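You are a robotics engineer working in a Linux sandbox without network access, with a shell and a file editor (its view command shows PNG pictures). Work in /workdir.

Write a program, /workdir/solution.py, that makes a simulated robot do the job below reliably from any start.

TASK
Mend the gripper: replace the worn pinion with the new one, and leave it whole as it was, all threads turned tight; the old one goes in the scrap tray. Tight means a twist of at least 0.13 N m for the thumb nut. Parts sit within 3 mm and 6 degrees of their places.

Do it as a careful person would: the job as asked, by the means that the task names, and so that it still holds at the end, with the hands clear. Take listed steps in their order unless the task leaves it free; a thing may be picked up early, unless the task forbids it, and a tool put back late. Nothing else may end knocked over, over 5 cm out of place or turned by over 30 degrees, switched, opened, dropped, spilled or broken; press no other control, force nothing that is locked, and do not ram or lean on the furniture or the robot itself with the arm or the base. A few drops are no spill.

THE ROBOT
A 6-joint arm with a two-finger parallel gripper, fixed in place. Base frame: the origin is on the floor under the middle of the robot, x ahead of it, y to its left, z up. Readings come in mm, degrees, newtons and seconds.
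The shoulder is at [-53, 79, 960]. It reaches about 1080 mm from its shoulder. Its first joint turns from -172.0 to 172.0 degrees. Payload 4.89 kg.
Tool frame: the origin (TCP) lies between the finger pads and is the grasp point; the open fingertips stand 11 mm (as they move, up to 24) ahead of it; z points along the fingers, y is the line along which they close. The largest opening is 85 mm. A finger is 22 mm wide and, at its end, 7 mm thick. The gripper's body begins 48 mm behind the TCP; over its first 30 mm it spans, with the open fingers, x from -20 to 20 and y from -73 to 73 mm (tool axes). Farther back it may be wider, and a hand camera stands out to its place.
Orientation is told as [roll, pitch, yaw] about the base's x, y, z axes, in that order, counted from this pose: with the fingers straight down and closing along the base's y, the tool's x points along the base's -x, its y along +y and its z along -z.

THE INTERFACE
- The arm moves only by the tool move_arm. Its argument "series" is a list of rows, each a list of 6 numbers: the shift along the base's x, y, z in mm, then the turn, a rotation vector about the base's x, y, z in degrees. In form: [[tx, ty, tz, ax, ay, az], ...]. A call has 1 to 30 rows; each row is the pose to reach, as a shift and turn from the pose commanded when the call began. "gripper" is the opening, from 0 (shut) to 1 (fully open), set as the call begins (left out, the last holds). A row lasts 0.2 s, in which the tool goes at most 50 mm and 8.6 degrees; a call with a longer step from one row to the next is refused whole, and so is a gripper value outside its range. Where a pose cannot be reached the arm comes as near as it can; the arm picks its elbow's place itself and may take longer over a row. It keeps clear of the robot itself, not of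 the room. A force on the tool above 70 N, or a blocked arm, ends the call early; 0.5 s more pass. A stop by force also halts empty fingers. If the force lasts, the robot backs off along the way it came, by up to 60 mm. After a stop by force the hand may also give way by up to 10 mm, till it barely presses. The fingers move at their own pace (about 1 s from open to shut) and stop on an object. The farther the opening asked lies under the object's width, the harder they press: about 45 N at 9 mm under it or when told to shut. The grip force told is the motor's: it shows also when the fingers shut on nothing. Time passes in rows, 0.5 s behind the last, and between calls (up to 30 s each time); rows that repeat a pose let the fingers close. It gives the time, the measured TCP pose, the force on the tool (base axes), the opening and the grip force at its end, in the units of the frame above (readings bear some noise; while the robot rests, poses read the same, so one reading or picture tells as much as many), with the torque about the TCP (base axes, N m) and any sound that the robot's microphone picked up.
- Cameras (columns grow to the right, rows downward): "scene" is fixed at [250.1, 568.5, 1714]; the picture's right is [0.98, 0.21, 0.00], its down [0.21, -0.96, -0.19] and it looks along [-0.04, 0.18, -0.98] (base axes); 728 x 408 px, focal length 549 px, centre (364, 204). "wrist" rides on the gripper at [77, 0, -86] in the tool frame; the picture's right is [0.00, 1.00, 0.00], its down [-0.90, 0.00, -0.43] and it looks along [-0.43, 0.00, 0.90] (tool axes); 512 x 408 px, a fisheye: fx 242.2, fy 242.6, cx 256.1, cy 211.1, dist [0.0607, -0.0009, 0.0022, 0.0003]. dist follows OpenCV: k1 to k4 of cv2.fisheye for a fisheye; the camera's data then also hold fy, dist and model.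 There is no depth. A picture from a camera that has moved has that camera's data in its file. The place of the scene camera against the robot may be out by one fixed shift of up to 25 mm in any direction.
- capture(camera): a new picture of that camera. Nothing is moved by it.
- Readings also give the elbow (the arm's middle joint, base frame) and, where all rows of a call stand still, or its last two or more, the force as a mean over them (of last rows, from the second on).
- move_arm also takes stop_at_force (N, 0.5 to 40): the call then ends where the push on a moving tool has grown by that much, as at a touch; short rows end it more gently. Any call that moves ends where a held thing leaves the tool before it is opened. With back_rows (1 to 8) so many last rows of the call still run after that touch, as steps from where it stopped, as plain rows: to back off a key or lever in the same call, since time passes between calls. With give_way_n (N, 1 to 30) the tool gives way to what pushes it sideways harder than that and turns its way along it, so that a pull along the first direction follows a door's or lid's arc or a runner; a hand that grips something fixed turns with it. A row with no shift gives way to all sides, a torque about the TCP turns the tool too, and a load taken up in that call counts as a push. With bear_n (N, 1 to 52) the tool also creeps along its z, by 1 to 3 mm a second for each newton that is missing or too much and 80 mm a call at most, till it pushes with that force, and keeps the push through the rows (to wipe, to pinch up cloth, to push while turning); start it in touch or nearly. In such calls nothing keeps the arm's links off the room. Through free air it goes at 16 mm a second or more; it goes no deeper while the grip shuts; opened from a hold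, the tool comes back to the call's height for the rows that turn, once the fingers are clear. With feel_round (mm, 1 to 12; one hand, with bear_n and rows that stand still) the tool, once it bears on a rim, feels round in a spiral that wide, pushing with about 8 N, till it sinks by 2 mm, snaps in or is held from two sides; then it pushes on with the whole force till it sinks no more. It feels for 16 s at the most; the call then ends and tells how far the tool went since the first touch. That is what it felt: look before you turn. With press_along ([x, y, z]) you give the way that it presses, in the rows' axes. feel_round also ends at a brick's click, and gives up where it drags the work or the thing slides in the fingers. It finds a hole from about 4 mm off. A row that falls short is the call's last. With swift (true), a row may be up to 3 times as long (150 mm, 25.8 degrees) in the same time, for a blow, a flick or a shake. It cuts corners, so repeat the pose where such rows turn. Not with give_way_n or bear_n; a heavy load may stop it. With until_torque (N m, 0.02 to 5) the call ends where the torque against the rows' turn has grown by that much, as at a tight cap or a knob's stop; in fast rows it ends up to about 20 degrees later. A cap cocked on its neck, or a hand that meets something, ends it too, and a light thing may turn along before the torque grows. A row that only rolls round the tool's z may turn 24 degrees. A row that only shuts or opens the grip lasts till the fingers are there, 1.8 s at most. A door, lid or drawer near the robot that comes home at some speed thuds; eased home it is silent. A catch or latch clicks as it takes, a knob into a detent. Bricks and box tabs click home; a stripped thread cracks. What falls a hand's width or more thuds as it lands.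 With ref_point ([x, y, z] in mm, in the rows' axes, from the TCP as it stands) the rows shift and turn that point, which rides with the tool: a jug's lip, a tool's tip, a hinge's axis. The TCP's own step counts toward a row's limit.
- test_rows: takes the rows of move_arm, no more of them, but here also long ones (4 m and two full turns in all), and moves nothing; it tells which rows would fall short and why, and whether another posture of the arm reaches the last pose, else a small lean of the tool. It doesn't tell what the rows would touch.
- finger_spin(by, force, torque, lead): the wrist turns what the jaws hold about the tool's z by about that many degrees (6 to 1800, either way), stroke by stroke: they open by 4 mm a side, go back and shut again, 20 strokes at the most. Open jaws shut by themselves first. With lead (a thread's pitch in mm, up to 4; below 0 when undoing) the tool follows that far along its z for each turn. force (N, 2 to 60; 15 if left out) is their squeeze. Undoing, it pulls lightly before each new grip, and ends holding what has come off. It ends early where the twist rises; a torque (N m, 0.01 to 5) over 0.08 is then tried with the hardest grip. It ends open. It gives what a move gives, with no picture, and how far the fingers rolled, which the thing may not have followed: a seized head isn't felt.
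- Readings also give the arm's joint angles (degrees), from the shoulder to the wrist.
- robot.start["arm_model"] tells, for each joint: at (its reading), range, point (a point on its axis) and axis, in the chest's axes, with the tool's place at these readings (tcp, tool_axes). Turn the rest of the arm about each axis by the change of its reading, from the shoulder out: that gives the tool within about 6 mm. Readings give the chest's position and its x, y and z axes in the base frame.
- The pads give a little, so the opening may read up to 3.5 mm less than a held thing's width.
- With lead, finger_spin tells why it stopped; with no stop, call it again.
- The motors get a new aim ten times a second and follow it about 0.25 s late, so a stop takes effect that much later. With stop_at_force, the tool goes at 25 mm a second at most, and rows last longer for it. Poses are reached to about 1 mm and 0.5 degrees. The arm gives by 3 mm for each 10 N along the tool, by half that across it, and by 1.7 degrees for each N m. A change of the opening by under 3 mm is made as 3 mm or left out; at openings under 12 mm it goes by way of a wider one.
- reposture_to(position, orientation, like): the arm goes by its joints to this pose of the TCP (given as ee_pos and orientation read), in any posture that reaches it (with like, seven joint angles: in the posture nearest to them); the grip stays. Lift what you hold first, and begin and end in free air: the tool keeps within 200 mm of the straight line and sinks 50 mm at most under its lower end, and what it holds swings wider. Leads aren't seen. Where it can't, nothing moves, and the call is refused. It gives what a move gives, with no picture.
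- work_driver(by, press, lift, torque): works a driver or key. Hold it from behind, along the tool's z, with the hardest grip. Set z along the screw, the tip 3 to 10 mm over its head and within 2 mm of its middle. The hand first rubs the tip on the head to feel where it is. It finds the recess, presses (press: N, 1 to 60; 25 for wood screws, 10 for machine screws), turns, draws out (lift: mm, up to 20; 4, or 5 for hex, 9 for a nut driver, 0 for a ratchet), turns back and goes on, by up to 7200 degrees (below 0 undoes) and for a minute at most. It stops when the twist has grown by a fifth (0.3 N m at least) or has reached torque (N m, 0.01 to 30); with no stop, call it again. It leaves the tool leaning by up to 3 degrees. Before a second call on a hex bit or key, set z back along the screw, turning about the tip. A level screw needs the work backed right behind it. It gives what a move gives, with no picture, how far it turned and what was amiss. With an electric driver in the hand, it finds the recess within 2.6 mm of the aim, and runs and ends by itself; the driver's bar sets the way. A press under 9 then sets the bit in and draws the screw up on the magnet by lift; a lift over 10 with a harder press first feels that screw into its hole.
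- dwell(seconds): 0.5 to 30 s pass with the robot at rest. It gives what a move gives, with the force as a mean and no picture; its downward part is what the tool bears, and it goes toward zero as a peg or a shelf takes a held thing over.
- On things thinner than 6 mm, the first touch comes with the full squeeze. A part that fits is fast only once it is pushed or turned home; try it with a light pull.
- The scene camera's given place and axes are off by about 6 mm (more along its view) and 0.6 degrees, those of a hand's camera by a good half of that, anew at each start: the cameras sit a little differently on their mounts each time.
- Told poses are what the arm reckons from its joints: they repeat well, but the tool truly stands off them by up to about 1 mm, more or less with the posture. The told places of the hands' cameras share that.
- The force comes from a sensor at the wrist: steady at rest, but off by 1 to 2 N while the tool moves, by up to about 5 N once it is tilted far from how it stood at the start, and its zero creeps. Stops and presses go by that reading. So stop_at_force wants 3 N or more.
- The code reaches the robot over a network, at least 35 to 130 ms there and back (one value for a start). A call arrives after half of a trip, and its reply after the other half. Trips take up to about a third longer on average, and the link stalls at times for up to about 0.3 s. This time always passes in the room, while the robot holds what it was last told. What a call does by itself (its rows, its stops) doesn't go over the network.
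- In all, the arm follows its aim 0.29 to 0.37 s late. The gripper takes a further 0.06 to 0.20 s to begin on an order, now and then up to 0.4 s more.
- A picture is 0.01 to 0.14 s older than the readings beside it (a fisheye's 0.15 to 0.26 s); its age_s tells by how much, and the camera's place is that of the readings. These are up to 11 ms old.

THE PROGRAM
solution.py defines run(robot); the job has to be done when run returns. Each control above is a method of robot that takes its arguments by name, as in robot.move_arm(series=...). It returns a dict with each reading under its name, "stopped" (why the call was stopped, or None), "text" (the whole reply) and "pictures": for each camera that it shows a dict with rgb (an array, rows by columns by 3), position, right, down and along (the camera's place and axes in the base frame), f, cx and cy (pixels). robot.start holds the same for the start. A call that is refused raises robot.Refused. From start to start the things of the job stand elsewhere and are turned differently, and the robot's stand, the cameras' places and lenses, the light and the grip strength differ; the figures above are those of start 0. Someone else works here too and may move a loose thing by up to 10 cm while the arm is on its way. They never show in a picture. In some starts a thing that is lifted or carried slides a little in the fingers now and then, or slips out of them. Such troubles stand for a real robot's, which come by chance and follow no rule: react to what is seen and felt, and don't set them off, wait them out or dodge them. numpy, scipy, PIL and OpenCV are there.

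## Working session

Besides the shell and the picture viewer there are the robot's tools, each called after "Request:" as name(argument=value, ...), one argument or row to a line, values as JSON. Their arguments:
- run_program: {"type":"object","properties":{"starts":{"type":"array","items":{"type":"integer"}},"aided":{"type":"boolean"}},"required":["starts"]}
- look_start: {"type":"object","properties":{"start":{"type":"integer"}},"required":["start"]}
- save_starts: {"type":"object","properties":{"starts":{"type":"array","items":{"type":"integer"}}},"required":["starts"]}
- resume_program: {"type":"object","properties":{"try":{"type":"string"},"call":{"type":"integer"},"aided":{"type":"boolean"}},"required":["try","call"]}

Start 0 reads:
clock: 0.0
ee_pos: [223.6, 469.3, 1091.7]
orientation: [0.0, 0.0, 0.0]
force: [0.0, 0.0, 0.0]
moment: [0.0, 0.0, 0.0]
grip_width: 85.1
gripper_force: 0.1
joint angles: [55.1, -1.3, 0.0, 98.8, 97.5, 90.0, 55.2]
elbow: [49.0, -4.0, 1385.0]
chest position: [0.2, 0.0, 960.0]
chest axes: [[1.0, 0.0, 0.0], [0.0, 1.0, 0.0], [0.0, 0.0, 1.0]]
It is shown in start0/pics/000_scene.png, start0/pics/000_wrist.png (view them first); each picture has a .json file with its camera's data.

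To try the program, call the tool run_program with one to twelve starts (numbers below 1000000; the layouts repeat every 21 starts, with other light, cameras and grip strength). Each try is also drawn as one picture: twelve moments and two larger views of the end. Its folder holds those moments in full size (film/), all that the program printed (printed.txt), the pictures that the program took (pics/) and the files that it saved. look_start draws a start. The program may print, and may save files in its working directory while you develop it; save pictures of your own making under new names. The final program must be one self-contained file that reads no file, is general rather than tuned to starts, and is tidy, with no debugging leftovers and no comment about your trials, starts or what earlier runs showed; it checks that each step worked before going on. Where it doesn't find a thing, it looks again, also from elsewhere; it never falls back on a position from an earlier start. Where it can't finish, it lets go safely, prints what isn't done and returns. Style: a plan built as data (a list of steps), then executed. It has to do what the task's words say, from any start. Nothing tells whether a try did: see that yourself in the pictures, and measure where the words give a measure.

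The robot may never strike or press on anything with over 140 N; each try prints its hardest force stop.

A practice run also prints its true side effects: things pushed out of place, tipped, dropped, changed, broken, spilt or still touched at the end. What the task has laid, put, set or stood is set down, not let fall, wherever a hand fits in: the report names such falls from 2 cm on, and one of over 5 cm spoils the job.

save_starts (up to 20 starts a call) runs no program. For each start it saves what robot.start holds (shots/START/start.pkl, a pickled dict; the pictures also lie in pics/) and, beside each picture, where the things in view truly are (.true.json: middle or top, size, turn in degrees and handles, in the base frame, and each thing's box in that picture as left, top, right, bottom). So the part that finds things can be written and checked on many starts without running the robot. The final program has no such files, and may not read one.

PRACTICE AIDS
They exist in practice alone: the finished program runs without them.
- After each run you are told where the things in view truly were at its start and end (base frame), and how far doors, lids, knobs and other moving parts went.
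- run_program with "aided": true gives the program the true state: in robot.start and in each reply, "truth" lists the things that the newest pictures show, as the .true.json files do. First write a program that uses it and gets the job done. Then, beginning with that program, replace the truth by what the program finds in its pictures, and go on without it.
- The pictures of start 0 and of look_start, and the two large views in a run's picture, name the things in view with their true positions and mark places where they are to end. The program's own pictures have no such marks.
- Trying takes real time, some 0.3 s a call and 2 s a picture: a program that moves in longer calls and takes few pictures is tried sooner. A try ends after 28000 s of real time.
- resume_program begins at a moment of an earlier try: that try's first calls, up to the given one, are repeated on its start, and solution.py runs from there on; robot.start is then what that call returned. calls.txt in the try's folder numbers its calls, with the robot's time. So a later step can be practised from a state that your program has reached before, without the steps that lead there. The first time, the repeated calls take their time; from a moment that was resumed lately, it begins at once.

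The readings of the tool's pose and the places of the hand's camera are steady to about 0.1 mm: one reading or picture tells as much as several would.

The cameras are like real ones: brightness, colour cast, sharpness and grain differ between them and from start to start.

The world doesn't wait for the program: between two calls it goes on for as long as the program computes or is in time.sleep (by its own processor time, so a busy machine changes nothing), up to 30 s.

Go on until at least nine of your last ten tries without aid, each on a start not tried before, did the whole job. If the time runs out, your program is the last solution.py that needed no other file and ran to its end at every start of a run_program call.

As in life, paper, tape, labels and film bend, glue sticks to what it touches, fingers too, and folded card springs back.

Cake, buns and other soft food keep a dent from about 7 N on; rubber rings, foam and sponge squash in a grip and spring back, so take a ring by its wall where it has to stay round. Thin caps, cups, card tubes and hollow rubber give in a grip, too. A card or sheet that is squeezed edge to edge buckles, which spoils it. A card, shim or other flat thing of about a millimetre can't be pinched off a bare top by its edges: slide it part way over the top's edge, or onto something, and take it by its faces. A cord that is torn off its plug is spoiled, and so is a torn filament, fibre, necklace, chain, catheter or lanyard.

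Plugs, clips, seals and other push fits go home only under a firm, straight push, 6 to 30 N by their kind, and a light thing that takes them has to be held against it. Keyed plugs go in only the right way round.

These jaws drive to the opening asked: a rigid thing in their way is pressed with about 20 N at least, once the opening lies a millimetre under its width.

```bash
cd /workdir; ls -laR . | head -50; cat start0/pics/*.json; nproc; free -g; python3 -c "import cv2, numpy, scipy; print(cv2.__version__, numpy.__version__, scipy.__version__)"; pip list 2>/dev/null
```

```text
.:
total 16
drwxr-xr-x  4 agent agent 4096 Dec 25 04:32 .
drwxr-xr-x 22 root  root  4096 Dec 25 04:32 ..
drwxr-xr-x  2 agent agent 4096 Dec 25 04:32 pics
drwxr-xr-x  3 agent agent 4096 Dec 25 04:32 start0

./pics:
total 8
drwxr-xr-x 2 agent agent 4096 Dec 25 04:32 .
drwxr-xr-x 4 agent agent 4096 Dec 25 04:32 ..

./start0:
total 12
drwxr-xr-x 3 agent agent 4096 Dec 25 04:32 .
drwxr-xr-x 4 agent agent 4096 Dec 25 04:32 ..
drwxr-xr-x 2 agent agent 4096 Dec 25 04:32 pics

./start0/pics:
total 688
drwxr-xr-x 2 agent agent   4096 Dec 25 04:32 .
drwxr-xr-x 3 agent agent   4096 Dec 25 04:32 ..
-rw-r--r-- 1 agent agent    193 Jan  1  1970 000_scene.json
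-rw-r--r-- 1 agent agent 388609 Jan  1  1970 000_scene.png
-rw-r--r-- 1 agent agent    267 Jan  1  1970 000_wrist.json
-rw-r--r-- 1 agent agent 297393 Jan  1  1970 000_wrist.png
{"position": [250.1, 568.5, 1714.0], "right": [0.9772, 0.2125, 0.0], "down": [0.2088, -0.96, -0.1867], "along": [-0.0397, 0.1825, -0.9824], "f": 549.0, "cx": 364.0, "cy": 204.0, "age_s": 0.107}{"position": [146.3, 468.9, 1177.3], "right": [-0.0001, 1.0, -0.0002], "down": [0.9028, 0.0001, 0.43], "along": [0.43, -0.0001, -0.9028], "f": 242.2, "cx": 256.1, "cy": 211.1, "fy": 242.6, "dist": [0.0607, -0.0009, 0.0022, 0.0003], "model": "fisheye", "age_s": 0.245}2
               total        used        free      shared  buff/cache   available
Mem:               3           0           3           0           0           3
Swap:              0           0           0
4.12.0 2.3.5 1.16.1
```

View /workdir/start0/pics/000_scene.png

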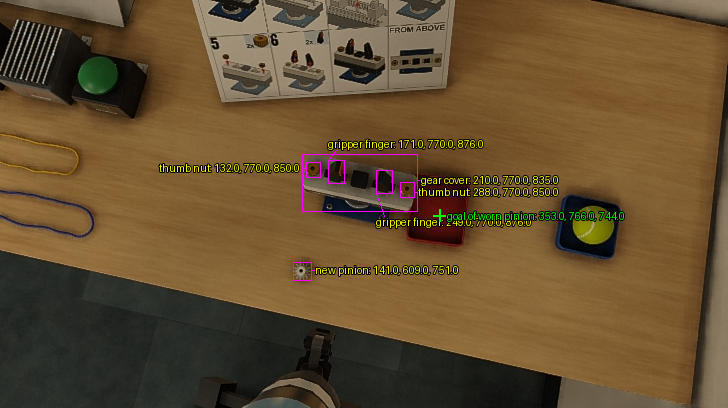

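View /workdir/start0/pics/000_wrist.png

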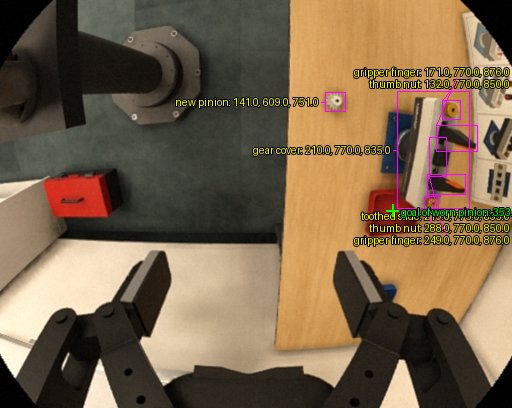

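Request:
save_starts(
  starts=[0,1,2,3,4,5,6,7,8,9,10,11,12,13,14,15,16,17,18,19],
)

```text
shots/0: start.pkl, pics/000_scene.true.json, pics/000_wrist.true.json
shots/1: start.pkl, pics/000_scene.true.json, pics/000_wrist.true.json
shots/2: start.pkl, pics/000_scene.true.json, pics/000_wrist.true.json
shots/3: start.pkl, pics/000_scene.true.json, pics/000_wrist.true.json
shots/4: start.pkl, pics/000_scene.true.json, pics/000_wrist.true.json
shots/5: start.pkl, pics/000_scene.true.json, pics/000_wrist.true.json
shots/6: start.pkl, pics/000_scene.true.json, pics/000_wrist.true.json
shots/7: start.pkl, pics/000_scene.true.json, pics/000_wrist.true.json
shots/8: start.pkl, pics/000_scene.true.json, pics/000_wrist.true.json
shots/9: start.pkl, pics/000_scene.true.json, pics/000_wrist.true.json
shots/10: start.pkl, pics/000_scene.true.json, pics/000_wrist.true.json
shots/11: start.pkl, pics/000_scene.true.json, pics/000_wrist.true.json
shots/12: start.pkl, pics/000_scene.true.json, pics/000_wrist.true.json
shots/13: start.pkl, pics/000_scene.true.json, pics/000_wrist.true.json
shots/14: start.pkl, pics/000_scene.true.json, pics/000_wrist.true.json
shots/15: start.pkl, pics/000_scene.true.json, pics/000_wrist.true.json
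shots/16: start.pkl, pics/000_scene.true.json, pics/000_wrist.true.json
shots/17: start.pkl, pics/000_scene.true.json, pics/000_wrist.true.json
shots/18: start.pkl, pics/000_scene.true.json, pics/000_wrist.true.json
shots/19: start.pkl, pics/000_scene.true.json, pics/000_wrist.true.json
```

Request:
look_start(
  start=1,
)

```text
clock: 0.0
ee_pos: [351.2, 452.2, 1046.6]
orientation: [-0.1, 0.0, 0.1]
force: [0.0, 0.0, 0.0]
moment: [0.0, 0.0, 0.0]
grip_width: 85.2
gripper_force: 0.0
joint angles: [42.8, 5.5, 0.0, 98.4, 103.9, 90.0, 42.7]
elbow: [85.0, 33.2, 1383.1]
chest position: [-0.0, -0.2, 960.0]
chest axes: [[1.0, 0.0, 0.0], [0.0, 1.0, 0.0], [0.0, 0.0, 1.0]]
pictures: runs/002_start1/pics/000_scene.png, runs/002_start1/pics/000_wrist.png
```

```bash
cd /workdir; ls -R shots/0; cat shots/0/pics/*.true.json; python3 -c "
import pickle
d=pickle.load(open('shots/0/start.pkl','rb'))
for k,v in d.items():
    if k!='pictures': print(k,':',v)
for k,v in d['pictures'].items(): print(k,{a:(b if a!='rgb' else b.shape) for a,b in v.items()})
"
```

```text
shots/0:
pics
start.pkl

shots/0/pics:
000_scene.json
000_scene.png
000_scene.true.json
000_wrist.json
000_wrist.png
000_wrist.true.json
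{"time_s": 0.0, "things": [{"name": "new pinion", "centre": [141.0, 609.0, 751.0], "size": [31.0, 32.0, 23.0], "yaw": 129.0, "tilt": 0, "foot_top_z": [740.0, 763.0], "box": [293, 262, 311, 280]}, {"name": "gear cover", "centre": [210.0, 770.0, 835.0], "size": [184.0, 56.0, 41.0], "yaw": 0.0, "tilt": 0, "foot_top_z": [815.0, 856.0], "box": [302, 154, 417, 211]}, {"name": "toothed slide", "centre": [219.0, 775.0, 835.0], "size": [80.0, 32.0, 40.0], "yaw": -180.0, "tilt": 0, "foot_top_z": [815.0, 855.0]}, {"name": "thumb nut", "centre": [132.0, 770.0, 850.0], "size": [22.0, 22.0, 15.0], "yaw": 0.0, "tilt": 0, "foot_top_z": [843.0, 858.0], "box": [306, 162, 320, 177]}, {"name": "gripper finger", "centre": [171.0, 770.0, 876.0], "size": [22.0, 22.0, 66.0], "yaw": 0.0, "tilt": 0, "foot_top_z": [843.0, 909.0], "box": [328, 160, 344, 183]}, {"name": "thumb nut", "centre": [288.0, 770.0, 850.0], "size": [22.0, 22.0, 15.0], "yaw": 0.0, "tilt": 0, "foot_top_z": [843.0, 858.0], "box": [400, 182, 414, 197]}, {"name": "gripper finger", "centre": [249.0, 770.0, 876.0], "size": [22.0, 22.0, 66.0], "yaw": -180.0, "tilt": 0, "foot_top_z": [843.0, 909.0], "box": [376, 170, 392, 193]}, {"name": "scrap tray", "top": [353.0, 766.0, 744.0], "size": [108.0, 88.0], "yaw": 94.0}]}{"time_s": 0.0, "things": [{"name": "new pinion", "centre": [141.0, 609.0, 751.0], "size": [31.0, 32.0, 23.0], "yaw": 129.0, "tilt": 0, "foot_top_z": [740.0, 763.0], "box": [325, 92, 345, 111]}, {"name": "gear cover", "centre": [210.0, 770.0, 835.0], "size": [184.0, 56.0, 41.0], "yaw": 0.0, "tilt": 0, "foot_top_z": [815.0, 856.0], "box": [397, 91, 469, 208]}, {"name": "toothed slide", "centre": [219.0, 775.0, 835.0], "size": [80.0, 32.0, 40.0], "yaw": -180.0, "tilt": 0, "foot_top_z": [815.0, 855.0], "box": [429, 137, 446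, 176]}, {"name": "thumb nut", "centre": [132.0, 770.0, 850.0], "size": [22.0, 22.0, 15.0], "yaw": 0.0, "tilt": 0, "foot_top_z": [843.0, 858.0], "box": [442, 100, 460, 119]}, {"name": "gripper finger", "centre": [171.0, 770.0, 876.0], "size": [22.0, 22.0, 66.0], "yaw": 0.0, "tilt": 0, "foot_top_z": [843.0, 909.0], "box": [436, 125, 477, 151]}, {"name": "thumb nut", "centre": [288.0, 770.0, 850.0], "size": [22.0, 22.0, 15.0], "yaw": 0.0, "tilt": 0, "foot_top_z": [843.0, 858.0], "box": [424, 196, 438, 210]}, {"name": "gripper finger", "centre": [249.0, 770.0, 876.0], "size": [22.0, 22.0, 66.0], "yaw": -180.0, "tilt": 0, "foot_top_z": [843.0, 909.0], "box": [427, 174, 465, 194]}, {"name": "scrap tray", "top": [353.0, 766.0, 744.0], "size": [108.0, 88.0], "yaw": 94.0}]}stopped : None
text : clock: 0.0
ee_pos: [223.6, 469.3, 1091.7]
orientation: [0.0, 0.0, 0.0]
force: [0.0, 0.0, 0.0]
moment: [0.0, 0.0, 0.0]
grip_width: 85.1
gripper_force: 0.1
joint angles: [55.1, -1.3, 0.0, 98.8, 97.5, 90.0, 55.2]
elbow: [49.0, -4.0, 1385.0]
chest position: [0.2, 0.0, 960.0]
chest axes: [[1.0, 0.0, 0.0], [0.0, 1.0, 0.0], [0.0, 0.0, 1.0]]
clock : 0.0
ee_pos : [223.6, 469.3, 1091.7]
orientation : [0.0, 0.0, 0.0]
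force : [0.0, 0.0, 0.0]
moment : [0.0, 0.0, 0.0]
grip_width : 85.1
gripper_force : 0.1
joint angles : [55.1, -1.3, 0.0, 98.8, 97.5, 90.0, 55.2]
elbow : [49.0, -4.0, 1385.0]
chest position : [0.2, 0.0, 960.0]
chest axes : [[1.0, 0.0, 0.0], [0.0, 1.0, 0.0], [0.0, 0.0, 1.0]]
arm_model : {'at': [55.14, -1.34, 0.0, 98.83, 97.49, 89.99, 55.15], 'range': [[-170.0, 170.0], [-95.0, 112.0], [0.0, 0.0], [2.0, 164.0], [-66.0, 273.0], [-170.0, 170.0], [-175.0, 175.0]], 'point': [[60.0, 0.0, 0.0], [-53.2, 78.9, 0.0], [-53.2, 78.9, 0.0], [48.6, -4.1, 424.9], [270.8, 314.8, 373.8], [166.6, 387.4, 373.8], [223.7, 469.4, 273.8]], 'axis': [[0.0, 0.0, 1.0], [-0.8205, 0.5716, 0.0], [0.0, 0.0, 0.0], [-0.8205, 0.5716, 0.0], [0.8205, -0.5716, 0.0], [-0.5716, -0.8205, 0.0001], [-0.0002, 0.0, -1.0]], 'slides': [False, False, False, False, False, False, False], 'tcp': [223.7, 469.4, 131.7], 'tool_axes': [[-1.0, 0.0003, 0.0002], [0.0003, 1.0, 0.0], [-0.0002, 0.0, -1.0]]}
scene {'position': array([ 250.1,  568.5, 1714. ]), 'right': array([0.9772, 0.2125, 0.    ]), 'down': array([ 0.2088, -0.96  , -0.1867]), 'along': array([-0.0397,  0.1825, -0.9824]), 'f': 549.0, 'cx': 364.0, 'cy': 204.0, 'age_s': 0.107, 'rgb': (408, 728, 3)}
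wrist {'position': array([ 146.3,  468.9, 1177.3]), 'right': array([-1.e-04,  1.e+00, -2.e-04]), 'down': array([9.028e-01, 1.000e-04, 4.300e-01]), 'along': array([ 4.300e-01, -1.000e-04, -9.028e-01]), 'f': 242.2, 'cx': 256.1, 'cy': 211.1, 'fy': 242.6, 'dist': array([ 0.0607, -0.0009,  0.0022,  0.0003]), 'model': 'fisheye', 'age_s': 0.245, 'rgb': (408, 512, 3)}
```

```bash
cd /workdir; mkdir -p tmp; python3 -c "
import pickle, numpy as np, cv2
ims=[pickle.load(open(f'shots/{i}/start.pkl','rb'))['pictures']['scene']['rgb'] for i in range(20)]
for k in range(0,20,6):
    s=ims[k:k+6]
    while len(s)<6: s.append(s[0]*0)
    m=np.vstack([np.hstack(s[j:j+2]) for j in range(0,6,2)])
    cv2.imwrite(f'tmp/scene{k}.png',m[...,::-1])
"
```

```text
(no output)
```

View /workdir/tmp/scene0.png

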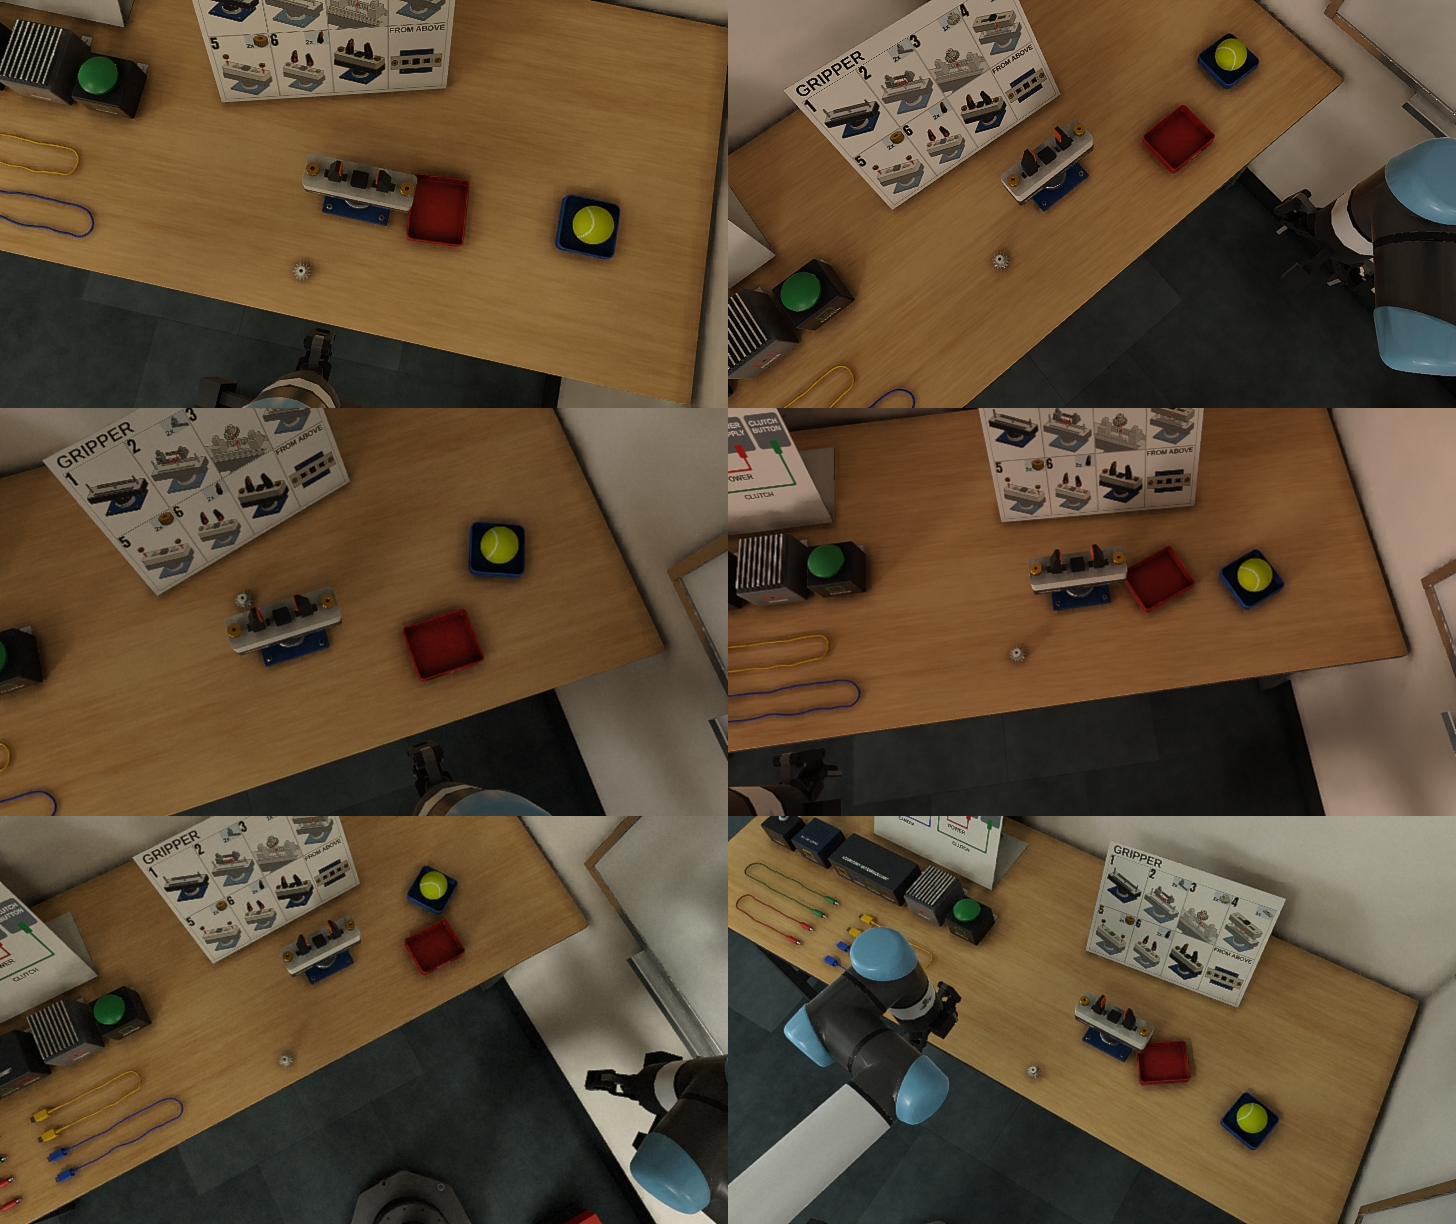

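View /workdir/tmp/scene6.png

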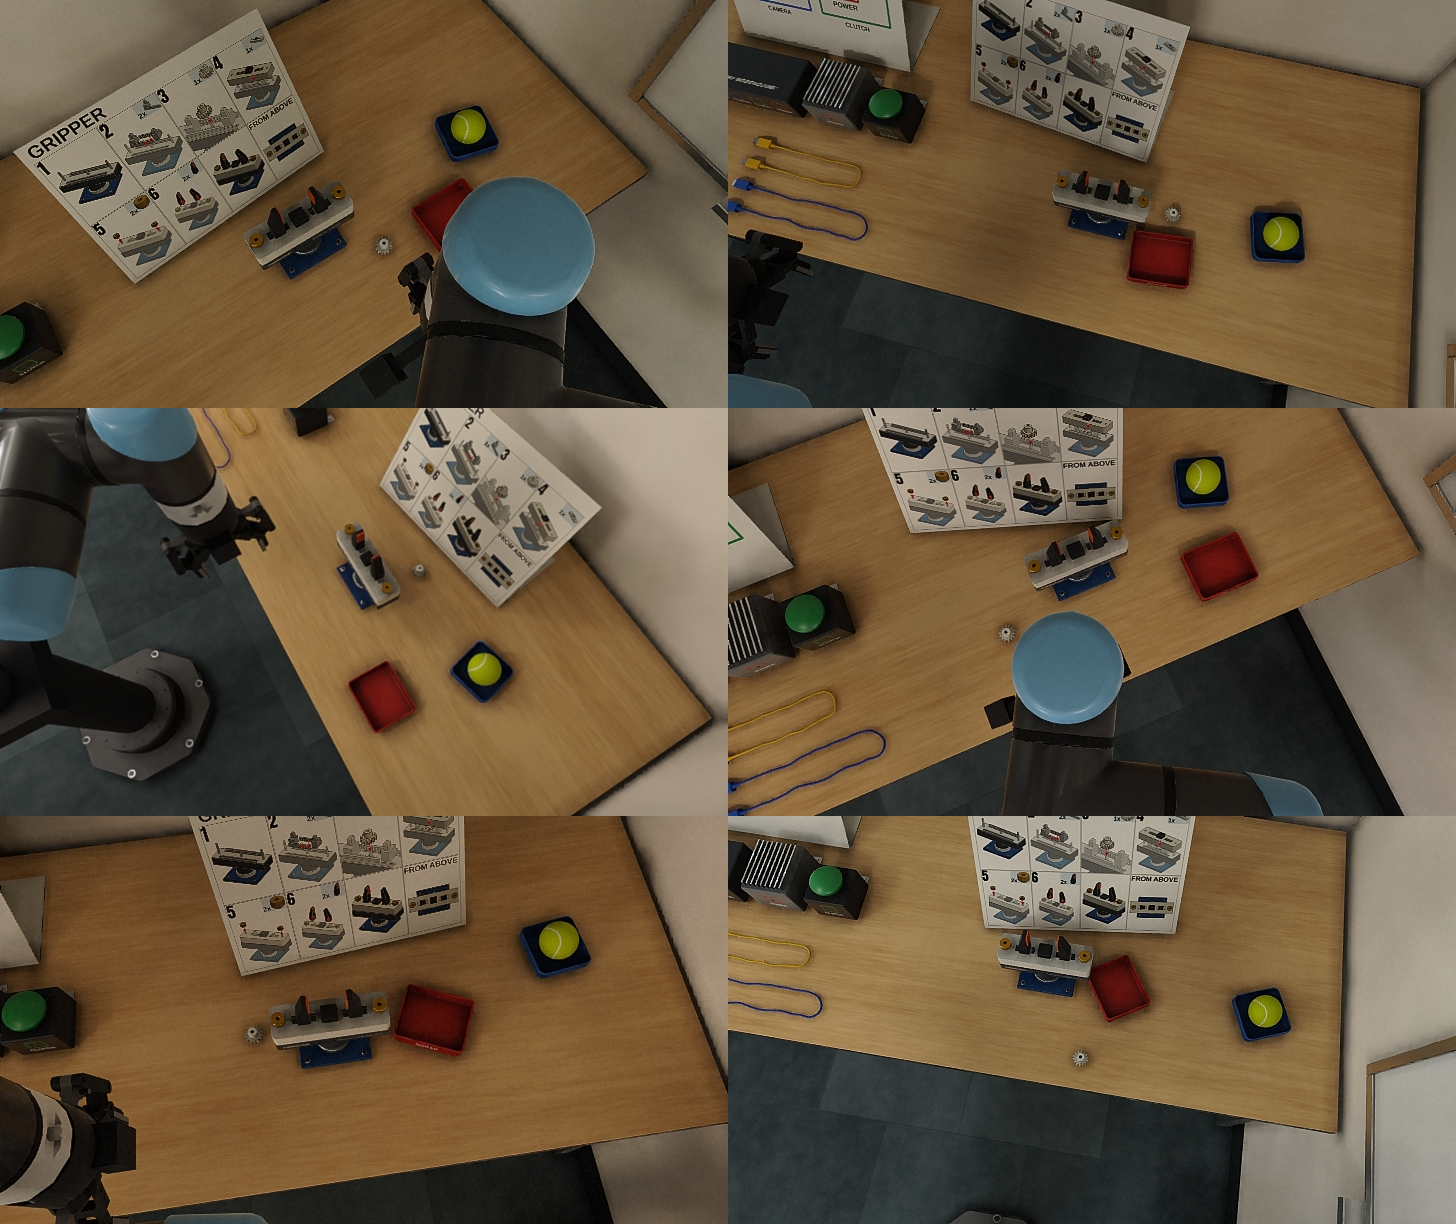

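```bash
cd /workdir; python3 -c "
import json,pickle
for i in range(20):
    d=pickle.load(open(f'shots/{i}/start.pkl','rb'))
    T={}
    for c in ['scene','wrist']:
        for t in json.load(open(f'shots/{i}/pics/000_{c}.true.json'))['things']:
            T[(t['name'],tuple(t.get('centre',t.get('top'))))]=t
    print(i,d['ee_pos'],d['chest position'],d['arm_model']['point'][0], d['pictures']['scene']['position'])
    print('   ','; '.join(f\"{t['name'][:9]} {[int(x) for x in k[1]]} {[int(x) for x in t['size']]} {int(t['yaw'])}\" for k,t in sorted(T.items())))
"
```

```text
0 [223.6, 469.3, 1091.7] [0.2, 0.0, 960.0] [60.0, 0.0, 0.0] [ 250.1  568.5 1714. ]
    gear cove [210, 770, 835] [184, 56, 41] 0; gripper f [171, 770, 876] [22, 22, 66] 0; gripper f [249, 770, 876] [22, 22, 66] -180; new pinio [141, 609, 751] [31, 32, 23] 129; scrap tra [353, 766, 744] [108, 88] 94; thumb nut [132, 770, 850] [22, 22, 15] 0; thumb nut [288, 770, 850] [22, 22, 15] 0; toothed s [219, 775, 835] [80, 32, 40] -180
1 [351.2, 452.2, 1046.6] [-0.0, -0.2, 960.0] [60.0, 0.0, 0.0] [  36.   531.4 1734.4]
    gear cove [210, 870, 835] [184, 56, 41] 0; gripper f [171, 870, 876] [22, 22, 66] 0; gripper f [249, 870, 876] [22, 22, 66] -180; new pinio [25, 796, 751] [31, 32, 23] 143; scrap tra [460, 760, 744] [108, 88] 0; scrap tra [460, 760, 752] [120, 100, 25] 0; thumb nut [132, 870, 850] [22, 22, 15] 0; thumb nut [288, 870, 850] [22, 22, 15] 0
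2 [424.1, 439.8, 1129.2] [0.1, -0.1, 960.0] [60.0, 0.0, 0.0] [ 371.9  531.2 1724.9]
    gear cove [310, 770, 835] [184, 56, 41] 0; gripper f [271, 770, 876] [22, 22, 66] 0; gripper f [349, 770, 876] [22, 22, 66] -180; new pinio [246, 850, 751] [31, 32, 23] 117; scrap tra [560, 660, 744] [108, 88] 0; thumb nut [232, 770, 850] [22, 22, 15] 0; thumb nut [388, 770, 850] [22, 22, 15] 0; toothed s [319, 775, 835] [80, 32, 40] -180
3 [-122.1, 441.6, 1103.0] [0.1, 0.1, 960.1] [60.0, 0.0, 0.0] [ 186.7  435.3 1737.7]
    gear cove [210, 820, 835] [184, 56, 41] 0; gripper f [171, 820, 876] [22, 22, 66] 0; gripper f [249, 820, 876] [22, 22, 66] -180; new pinio [70, 689, 751] [31, 32, 23] -178; scrap tra [372, 804, 744] [108, 88] -158; thumb nut [132, 820, 850] [22, 22, 15] 0; thumb nut [288, 820, 850] [22, 22, 15] 0
4 [557.9, -99.6, 1032.9] [-0.0, -0.0, 959.8] [60.0, 0.0, 0.0] [ 422.5  317.3 1779.4]
    gear cove [728, 502, 835] [184, 56, 41] -45; gripper f [701, 530, 876] [22, 22, 66] -45; gripper f [756, 475, 876] [22, 22, 66] 135; new pinio [459, 509, 751] [31, 32, 23] -75; scrap tra [827, 248, 744] [108, 88] -45; thumb nut [673, 557, 850] [22, 22, 15] -45; thumb nut [783, 447, 850] [22, 22, 15] -45
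5 [7.1, 519.9, 1098.4] [0.1, 0.2, 959.9] [60.0, 0.0, 0.0] [ 455.8  309.2 2018.7]
    gear cove [210, 820, 835] [184, 56, 41] 0; gripper f [171, 820, 876] [22, 22, 66] 0; gripper f [249, 820, 876] [22, 22, 66] -180; new pinio [94, 640, 751] [31, 32, 23] 177; scrap tra [351, 812, 744] [108, 88] -146; thumb nut [132, 820, 850] [22, 22, 15] 0; thumb nut [288, 820, 850] [22, 22, 15] 0
6 [278.0, 399.0, 1134.1] [0.1, 0.1, 960.1] [60.0, 0.0, 0.0] [ 157.7  362.1 1695.6]
    gear cove [260, 720, 835] [184, 56, 41] 0; gripper f [221, 720, 876] [22, 22, 66] 0; gripper f [299, 720, 876] [22, 22, 66] -180; new pinio [373, 631, 751] [31, 32, 23] 158; scrap tra [510, 610, 744] [108, 88] 0; thumb nut [182, 720, 850] [22, 22, 15] 0; thumb nut [338, 720, 850] [22, 22, 15] 0; toothed s [269, 725, 835] [80, 32, 40] -180
7 [-138.9, 428.1, 1132.9] [0.1, 0.1, 959.9] [60.0, 0.0, 0.0] [ 236.6  432.7 1717.8]
    gear cove [160, 770, 835] [184, 56, 41] 0; gripper f [121, 770, 876] [22, 22, 66] 0; gripper f [199, 770, 876] [22, 22, 66] -180; new pinio [303, 797, 751] [31, 32, 23] -110; scrap tra [297, 697, 744] [108, 88] 6; thumb nut [82, 770, 850] [22, 22, 15] 0; thumb nut [238, 770, 850] [22, 22, 15] 0
8 [207.9, 587.8, 1083.7] [0.0, 0.1, 959.9] [60.0, 0.0, 0.0] [ 553.5  621.7 1677.9]
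    gear cove [210, 820, 835] [184, 56, 41] 0; gripper f [171, 820, 876] [22, 22, 66] 0; gripper f [249, 820, 876] [22, 22, 66] -180; new pinio [253, 934, 751] [31, 32, 23] 68; scrap tra [460, 710, 744] [108, 88] 0; scrap tra [460, 710, 752] [120, 100, 25] 0; thumb nut [132, 820, 850] [22, 22, 15] 0; thumb nut [288, 820, 850] [22, 22, 15] 0; toothed s [219, 825, 835] [80, 32, 40] -180
9 [176.5, 485.8, 1088.0] [-0.0, -0.1, 960.0] [60.0, 0.0, 0.0] [ 172.5  435.9 1728.1]
    gear cove [260, 720, 835] [184, 56, 41] 0; gripper f [221, 720, 876] [22, 22, 66] 0; gripper f [299, 720, 876] [22, 22, 66] -180; new pinio [86, 651, 751] [31, 32, 23] -63; scrap tra [510, 610, 744] [108, 88] 0; thumb nut [182, 720, 850] [22, 22, 15] 0; thumb nut [338, 720, 850] [22, 22, 15] 0; toothed s [269, 725, 835] [80, 32, 40] -180
10 [-52.2, 536.3, 1118.5] [-0.1, -0.1, 960.0] [60.0, 0.0, 0.0] [ 166.5  453.2 1658.1]
    gear cove [160, 770, 835] [184, 56, 41] 0; gripper f [121, 770, 876] [22, 22, 66] 0; gripper f [199, 770, 876] [22, 22, 66] -180; new pinio [26, 791, 751] [31, 32, 23] 50; scrap tra [334, 770, 744] [108, 88] -24; thumb nut [82, 770, 850] [22, 22, 15] 0; thumb nut [238, 770, 850] [22, 22, 15] 0
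11 [345.8, 318.9, 1113.8] [-0.1, -0.1, 960.0] [60.0, 0.0, 0.0] [ 256.4  447.  1731.8]
    gear cove [110, 820, 835] [184, 56, 41] 0; gripper f [71, 820, 876] [22, 22, 66] 0; gripper f [149, 820, 876] [22, 22, 66] -180; new pinio [210, 642, 751] [31, 32, 23] 28; scrap tra [262, 802, 744] [108, 88] 123; thumb nut [32, 820, 850] [22, 22, 15] 0; thumb nut [188, 820, 850] [22, 22, 15] 0; toothed s [101, 815, 835] [80, 32, 40] 0; toothed s [119, 825, 835] [80, 32, 40] -180
12 [-221.4, 514.7, 1119.6] [-0.1, 0.0, 959.8] [60.0, 0.0, 0.0] [ 273.7  407.3 1687. ]
    gear cove [160, 770, 835] [184, 56, 41] 0; gripper f [121, 770, 876] [22, 22, 66] 0; gripper f [199, 770, 876] [22, 22, 66] -180; new pinio [211, 605, 751] [31, 32, 23] 91; scrap tra [298, 752, 744] [108, 88] -72; thumb nut [82, 770, 850] [22, 22, 15] 0; thumb nut [238, 770, 850] [22, 22, 15] 0
13 [259.7, 363.5, 1061.0] [-0.0, 0.0, 960.1] [60.0, 0.0, 0.0] [ 456.4  428.2 1685.1]
    gear cove [260, 820, 835] [184, 56, 41] 0; gripper f [221, 820, 876] [22, 22, 66] 0; gripper f [299, 820, 876] [22, 22, 66] -180; new pinio [89, 715, 751] [31, 32, 23] -126; scrap tra [280, 713, 744] [108, 88] -7; thumb nut [182, 820, 850] [22, 22, 15] 0; thumb nut [338, 820, 850] [22, 22, 15] 0
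14 [572.7, 92.7, 1090.1] [-0.1, 0.1, 959.9] [60.0, 0.0, 0.0] [ 266.2  473.5 1717.8]
    gear cove [622, 467, 835] [184, 56, 41] -45; gripper f [595, 494, 876] [22, 22, 66] -45; gripper f [649, 440, 876] [22, 22, 66] 135; new pinio [362, 494, 751] [31, 32, 23] -82; scrap tra [721, 212, 744] [108, 88] -45; scrap tra [721, 212, 752] [120, 100, 25] -45; thumb nut [567, 522, 850] [22, 22, 15] -45; thumb nut [677, 412, 850] [22, 22, 15] -45
15 [242.7, 569.0, 1071.7] [0.2, -0.2, 960.0] [60.0, 0.0, 0.0] [ 634.9  278.9 1448.2]
    gear cove [160, 720, 835] [184, 56, 41] 0; gripper f [121, 720, 876] [22, 22, 66] 0; gripper f [199, 720, 876] [22, 22, 66] -180; new pinio [25, 539, 751] [31, 32, 23] -162; scrap tra [183, 589, 744] [108, 88] 16; scrap tra [183, 589, 752] [120, 100, 25] 16; thumb nut [82, 720, 850] [22, 22, 15] 0; thumb nut [238, 720, 850] [22, 22, 15] 0; toothed s [169, 725, 835] [80, 32, 40] -180
16 [93.6, 544.9, 1141.1] [0.1, 0.1, 959.9] [60.0, 0.0, 0.0] [ 244.4  446.3 1754.2]
    gear cove [210, 720, 835] [184, 56, 41] 0; gripper f [171, 720, 876] [22, 22, 66] 0; gripper f [249, 720, 876] [22, 22, 66] -180; new pinio [317, 602, 751] [31, 32, 23] -48; scrap tra [460, 610, 744] [108, 88] 0; thumb nut [132, 720, 850] [22, 22, 15] 0; thumb nut [288, 720, 850] [22, 22, 15] 0
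17 [185.0, 402.3, 1120.0] [-0.0, -0.2, 960.1] [60.0, 0.0, 0.0] [ 594.8  224.2 1756.4]
    gear cove [728, 502, 835] [184, 56, 41] -45; gripper f [701, 529, 876] [22, 22, 66] -45; gripper f [756, 475, 876] [22, 22, 66] 135; new pinio [585, 632, 751] [31, 32, 23] 36; scrap tra [676, 372, 744] [108, 88] -133; thumb nut [673, 557, 850] [22, 22, 15] -45; thumb nut [783, 447, 850] [22, 22, 15] -45
18 [337.3, 504.0, 1091.9] [0.0, 0.2, 960.1] [60.0, 0.0, 0.0] [ 111.2  498.9 1726.4]
    gear cove [160, 820, 835] [184, 56, 41] 0; gripper f [121, 820, 876] [22, 22, 66] 0; gripper f [199, 820, 876] [22, 22, 66] -180; new pinio [184, 684, 751] [31, 32, 23] 79; scrap tra [410, 710, 744] [108, 88] 0; scrap tra [410, 710, 752] [120, 100, 25] 0; thumb nut [82, 820, 850] [22, 22, 15] 0; thumb nut [238, 820, 850] [22, 22, 15] 0; toothed s [151, 815, 835] [80, 32, 40] 0; toothed s [169, 825, 835] [80, 32, 40] -180
19 [310.2, 515.3, 1078.9] [0.0, -0.0, 960.0] [60.0, 0.0, 0.0] [ 351.5  604.6 1662.2]
    gear cove [160, 870, 835] [184, 56, 41] 0; gripper f [121, 870, 876] [22, 22, 66] 0; gripper f [199, 870, 876] [22, 22, 66] -180; new pinio [80, 765, 751] [31, 32, 23] 52; scrap tra [317, 864, 744] [108, 88] -112; thumb nut [82, 870, 850] [22, 22, 15] 0; thumb nut [238, 870, 850] [22, 22, 15] 0; toothed s [169, 875, 835] [80, 32, 40] -180
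```

```bash
cd /workdir; cat > lib0.py <<'EOF'
import numpy as np, cv2, pickle
from scipy.spatial.transform import Rotation as Rot
R0=np.diag([-1.,1.,-1.])
def ori2R(o): return Rot.from_euler('xyz',o,degrees=True).as_matrix()@R0
def R2ori(R): return Rot.from_matrix(R@R0.T).as_euler('xyz',degrees=True)
def Rz(a): return Rot.from_euler('z',a,degrees=True).as_matrix()
def Rtool(yaw,pitch=0,roll=0):
    return Rz(yaw)@Rot.from_euler('y',pitch,degrees=True).as_matrix()@Rot.from_euler('x',roll,degrees=True).as_matrix()@R0
class Arm:
    def __init__(s,robot):
        s.r=robot; s.last=robot.start
        s.p=np.array(s.last['ee_pos'],float); s.R=ori2R(s.last['orientation']); s.n=0; s.log=[]
    def show(s,tag=''):
        l=s.last
        print(tag,'t',l['clock'],'pos',l['ee_pos'],'ori',l['orientation'],'F',l['force'],'M',l['moment'],'w',l['grip_width'],'gf',l['gripper_force'],'stop',l['stopped'],'cmd',s.p.round(1))
    def go(s,p,R=None,grip=None,step=45,astep=8,hold=0,**kw):
        p=np.array(p,float); R=s.R if R is None else R
        d=p-s.p; rv=Rot.from_matrix(R@s.R.T).as_rotvec(degrees=True)
        n=int(max(1,np.ceil(np.linalg.norm(d)/step),np.ceil(np.linalg.norm(rv)/astep)))
        if n+hold>30:
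            m=s.p+d/2; Rm=Rot.from_rotvec(rv/2,degrees=True).as_matrix()@s.R
            s.go(m,Rm,grip,step,astep,0,**kw)
            if s.last['stopped']: return s.last
            return s.go(p,R,None,step,astep,hold,**kw)
        rows=[list(d*k/n)+list(rv*k/n) for k in range(1,n+1)]
        rows+= [rows[-1]]*hold
        if grip is not None: kw['gripper']=float(grip)/85
        s.last=s.r.move_arm(series=[[float(x) for x in r] for r in rows],**kw)
        if s.last['stopped']: s.sync()
        else: s.p,s.R=p,R
        return s.last
    def sync(s):
        s.p=np.array(s.last['ee_pos'],float); s.R=ori2R(s.last['orientation'])
    def grip(s,w,n=1):
        s.last=s.r.move_arm(series=[[0]*6]*n,gripper=w/85); return s.last
    def pic(s,name,cam='wrist'):
        r=s.r.capture(camera=cam); pc=r['pictures'][cam]
        pickle.dump(dict(pic=pc,truth=r.get('truth'),pos=s.last['ee_pos'],ori=s.last['orientation']),open(f'{name}.pkl','wb'))
        return pc
EOF
cat > mk.sh <<'EOF'
#!/bin/bash
cat lib0.py $1 > solution.py
EOF
chmod +x mk.sh
cat > e1.py <<'EOF'
def run(robot):
    a=Arm(robot)
    print([m for m in dir(robot) if not m.startswith('_')])
    print(robot.start.get('truth'))
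    a.go([210,620,1050],Rtool(90)); a.show(); print(a.last['text'], a.last.keys(), a.last['pictures'].keys())
    a.go([210,770,980],Rtool(90),hold=2); a.show(); a.pic('a1')
    a.go([210,770,940],Rtool(90),hold=2); a.show(); a.pic('a2')
    a.go([210,820,960],Rtool(90,25),hold=2); a.show(); a.pic('a3')
    for i,x in enumerate([130,250,370]):
        a.go([x,800,1000],Rtool(90,-15),hold=2); a.show(); a.pic(f'b{i}')
    a.go([210,670,1000],Rtool(90,-15),hold=2)
    a.go([210,680,850],Rtool(90,-30),hold=2); a.show(); a.pic('c0')
    a.go([141,609,850],Rtool(90),hold=2); a.show(); a.pic('c1')
    a.go([141,609,790],Rtool(90),hold=2); a.show(); a.pic('c2')
    a.go([141,609,950],Rtool(90),hold=2)
EOF
./mk.sh e1.py
```

```text
(no output)
```

Request:
run_program(
  starts=[0],
  aided=true,
)

```text
start 0: the program ran to its end; ended at 24 s after 21 calls; force stops 0; side effects: none; picture: runs/003_start0/film.png
truly, at the start (base frame, mm): new pinion middle [141.0, 609.0, 751.0], turned 129.0 degrees; gear cover middle [210.0, 770.0, 835.0], turned 0.0 degrees; toothed slide middle [219.0, 775.0, 835.0], turned -180.0 degrees; thumb nut middle [132.0, 770.0, 850.0], turned 0.0 degrees; gripper finger middle [171.0, 770.0, 876.0], turned 0.0 degrees; thumb nut middle [288.0, 770.0, 850.0], turned 0.0 degrees; gripper finger middle [249.0, 770.0, 876.0], turned -180.0 degrees; scrap tray top [353.0, 766.0, 744.0], turned 94.0 degrees
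truly, at the end (base frame, mm): new pinion middle [141.0, 609.0, 751.0], turned 129.0 degrees; gear cover middle [210.0, 770.0, 835.0], turned 0.0 degrees; thumb nut middle [132.0, 770.0, 850.0], turned 0.0 degrees; gripper finger middle [171.0, 770.0, 876.0], turned 0.0 degrees; thumb nut middle [288.0, 770.0, 850.0], turned 0.0 degrees; gripper finger middle [249.0, 770.0, 876.0], turned -180.0 degrees; scrap tray top [353.0, 766.0, 744.0], turned 94.0 degrees; scrap tray middle [353.0, 766.0, 752.0], turned 94.0 degrees
w': 0.0, 'tilt': 0, 'foot_top_z': [843.0, 909.0]}, {'name': 'thumb nut', 'centre': [288.0, 770.0, 850.0], 'size': [22.0, 22.0, 15.0], 'yaw': 0.0, 'tilt': 0, 'foot_top_z': [843.0, 858.0]}, {'name': 'gripper finger', 'centre': [249.0, 770.0, 876.0], 'size': [22.0, 22.0, 66.0], 'yaw': -180.0, 'tilt': 0, 'foot_top_z': [843.0, 909.0]}, {'name': 'scrap tray', 'top': [353.0, 766.0, 744.0], 'size': [108.0, 88.0], 'yaw': 94.0}]
 t 3.1 pos [209.8, 619.8, 1050.1] ori [0.1, 0.1, 90.0] F [0.2, -0.6, -0.2] M [0.1, 0.0, 0.01] w 85.1 gf 0.0 stop None cmd [ 210.  620. 1050.]
clock: 3.1
ee_pos: [209.8, 619.8, 1050.1]
orientation: [0.1, 0.1, 90.0]
force: [0.2, -0.6, -0.2]
moment: [0.1, 0.0, 0.01]
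grip_width: 85.1
gripper_force: 0.0
joint angles: [64.3, 19.0, 0.0, 81.3, 100.1, 90.0, -25.7]
elbow: [113.9, 127.1, 1362.0]
joints allow a turn about the tool's z of: [200.0, -150.0]
chest position: [0.2, 0.0, 960.0]
chest axes: [[1.0, 0.0, 0.0], [0.0, 1.0, 0.0], [0.0, 0.0, 1.0]] dict_keys(['stopped', 'text', 'clock', 'ee_pos', 'orientation', 'force', 'moment', 'grip_width', 'gripper_force', 'joint angles', 'elbow', "joints allow a turn about the tool's z of", 'chest position', 'chest axes', 'truth', 'pictures']) dict_keys([])
 t 5.0 pos [210.1, 770.1, 979.9] ori [0.1, 0.0, 89.9] F [0.6, -0.1, 0.6] M [0.02, 0.05, 0.01] w 85.1 gf 0.1 stop None cmd [210. 770. 980.]
 t 6.4 pos [210.2, 770.2, 940.3] ori [0.1, 0.0, 89.9] F [1.0, 0.3, 1.0] M [-0.04, 0.12, 0.03] w 85.1 gf 0.0 stop None cmd [210. 770. 940.]
 t 8.3 pos [210.2, 802.7, 953.3] ori [0.0, 16.3, 89.9] F [0.0, 1.4, -0.4] M [-0.21, -0.01, 0.02] w 85.1 gf 0.1 stop None cmd [210. 820. 960.]
 t 10.7 pos [130.2, 782.7, 993.4] ori [-0.1, -23.6, 89.8] F [2.3, -0.3, 0.2] M [0.03, 0.28, 0.12] w 85.1 gf 0.0 stop None cmd [ 130.  800. 1000.]
 t 12.5 pos [250.0, 782.3, 993.3] ori [0.0, -23.5, 89.8] F [0.9, -0.6, 0.3] M [0.04, 0.08, 0.04] w 85.1 gf 0.1 stop None cmd [ 250.  800. 1000.]
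 t 14.3 pos [370.5, 782.2, 992.7] ori [0.0, -23.5, 89.7] F [1.1, -0.9, 0.4] M [0.08, 0.12, 0.06] w 85.1 gf 0.0 stop None cmd [ 370.  800. 1000.]
 t 18.3 pos [209.5, 662.1, 842.9] ori [0.0, -38.5, 89.9] F [1.8, -1.3, 1.0] M [0.07, 0.18, 0.17] w 85.1 gf 0.0 stop None cmd [210. 680. 850.]
 t 20.3 pos [141.1, 591.4, 843.0] ori [0.1, -8.6, 89.8] F [1.0, 0.6, 0.5] M [-0.09, 0.13, 0.02] w 85.1 gf 0.1 stop None cmd [141. 609. 850.]
 t 21.8 pos [141.3, 591.8, 783.0] ori [0.1, -8.6, 89.8] F [1.3, -0.5, 0.0] M [0.08, 0.16, 0.03] w 85.1 gf 0.0 stop None cmd [141. 609. 790.]
```

```bash
cd /workdir; ls runs/003_start0 runs/003_start0/pics; cat runs/003_start0/calls.txt | cut -c1-300; cat > view.py <<'EOF'
import sys,cv2,numpy as np
# view.py out scale cols files...
out,sc,cols=sys.argv[1],float(sys.argv[2]),int(sys.argv[3])
ims=[cv2.imread(f) for f in sys.argv[4:]]
ims=[cv2.resize(i,None,fx=sc,fy=sc,interpolation=cv2.INTER_CUBIC if sc>1 else cv2.INTER_AREA) for i in ims]
h=max(i.shape[0] for i in ims); w=max(i.shape[1] for i in ims)
ims=[cv2.copyMakeBorder(i,0,h-i.shape[0],0,w-i.shape[1],cv2.BORDER_CONSTANT) for i in ims]
while len(ims)%cols: ims.append(ims[0]*0)
cv2.imwrite(out,np.vstack([np.hstack(ims[j:j+cols]) for j in range(0,len(ims),cols)]))
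EOF
python3 view.py tmp/v.png 1 3 runs/003_start0/pics/*wrist.png
```

```text
runs/003_start0:
a1.pkl
a2.pkl
a3.pkl
b0.pkl
b1.pkl
b2.pkl
c0.pkl
c1.pkl
c2.pkl
calls.txt
film
film.png
pics
printed.txt
solution.py

runs/003_start0/pics:
000_scene.json
000_scene.png
000_wrist.json
000_wrist.png
004_wrist.json
004_wrist.png
006_wrist.json
006_wrist.png
008_wrist.json
008_wrist.png
011_wrist.json
011_wrist.png
013_wrist.json
013_wrist.png
015_wrist.json
015_wrist.png
019_wrist.json
019_wrist.png
021_wrist.json
021_wrist.png
024_wrist.json
024_wrist.png
1 3.1 s move_arm
2 5.0 s move_arm
3 5.1 s capture
4 6.4 s move_arm
5 6.4 s capture
6 8.3 s move_arm
7 8.3 s capture
8 10.7 s move_arm
9 10.8 s capture
10 12.5 s move_arm
11 12.5 s capture
12 14.3 s move_arm
13 14.3 s capture
14 16.4 s move_arm
15 18.3 s move_arm
16 18.4 s capture
17 20.3 s move_arm
18 20.3 s capture
19 21.8 s move_arm
20 21.9 s capture
21 23.8 s move_arm
```

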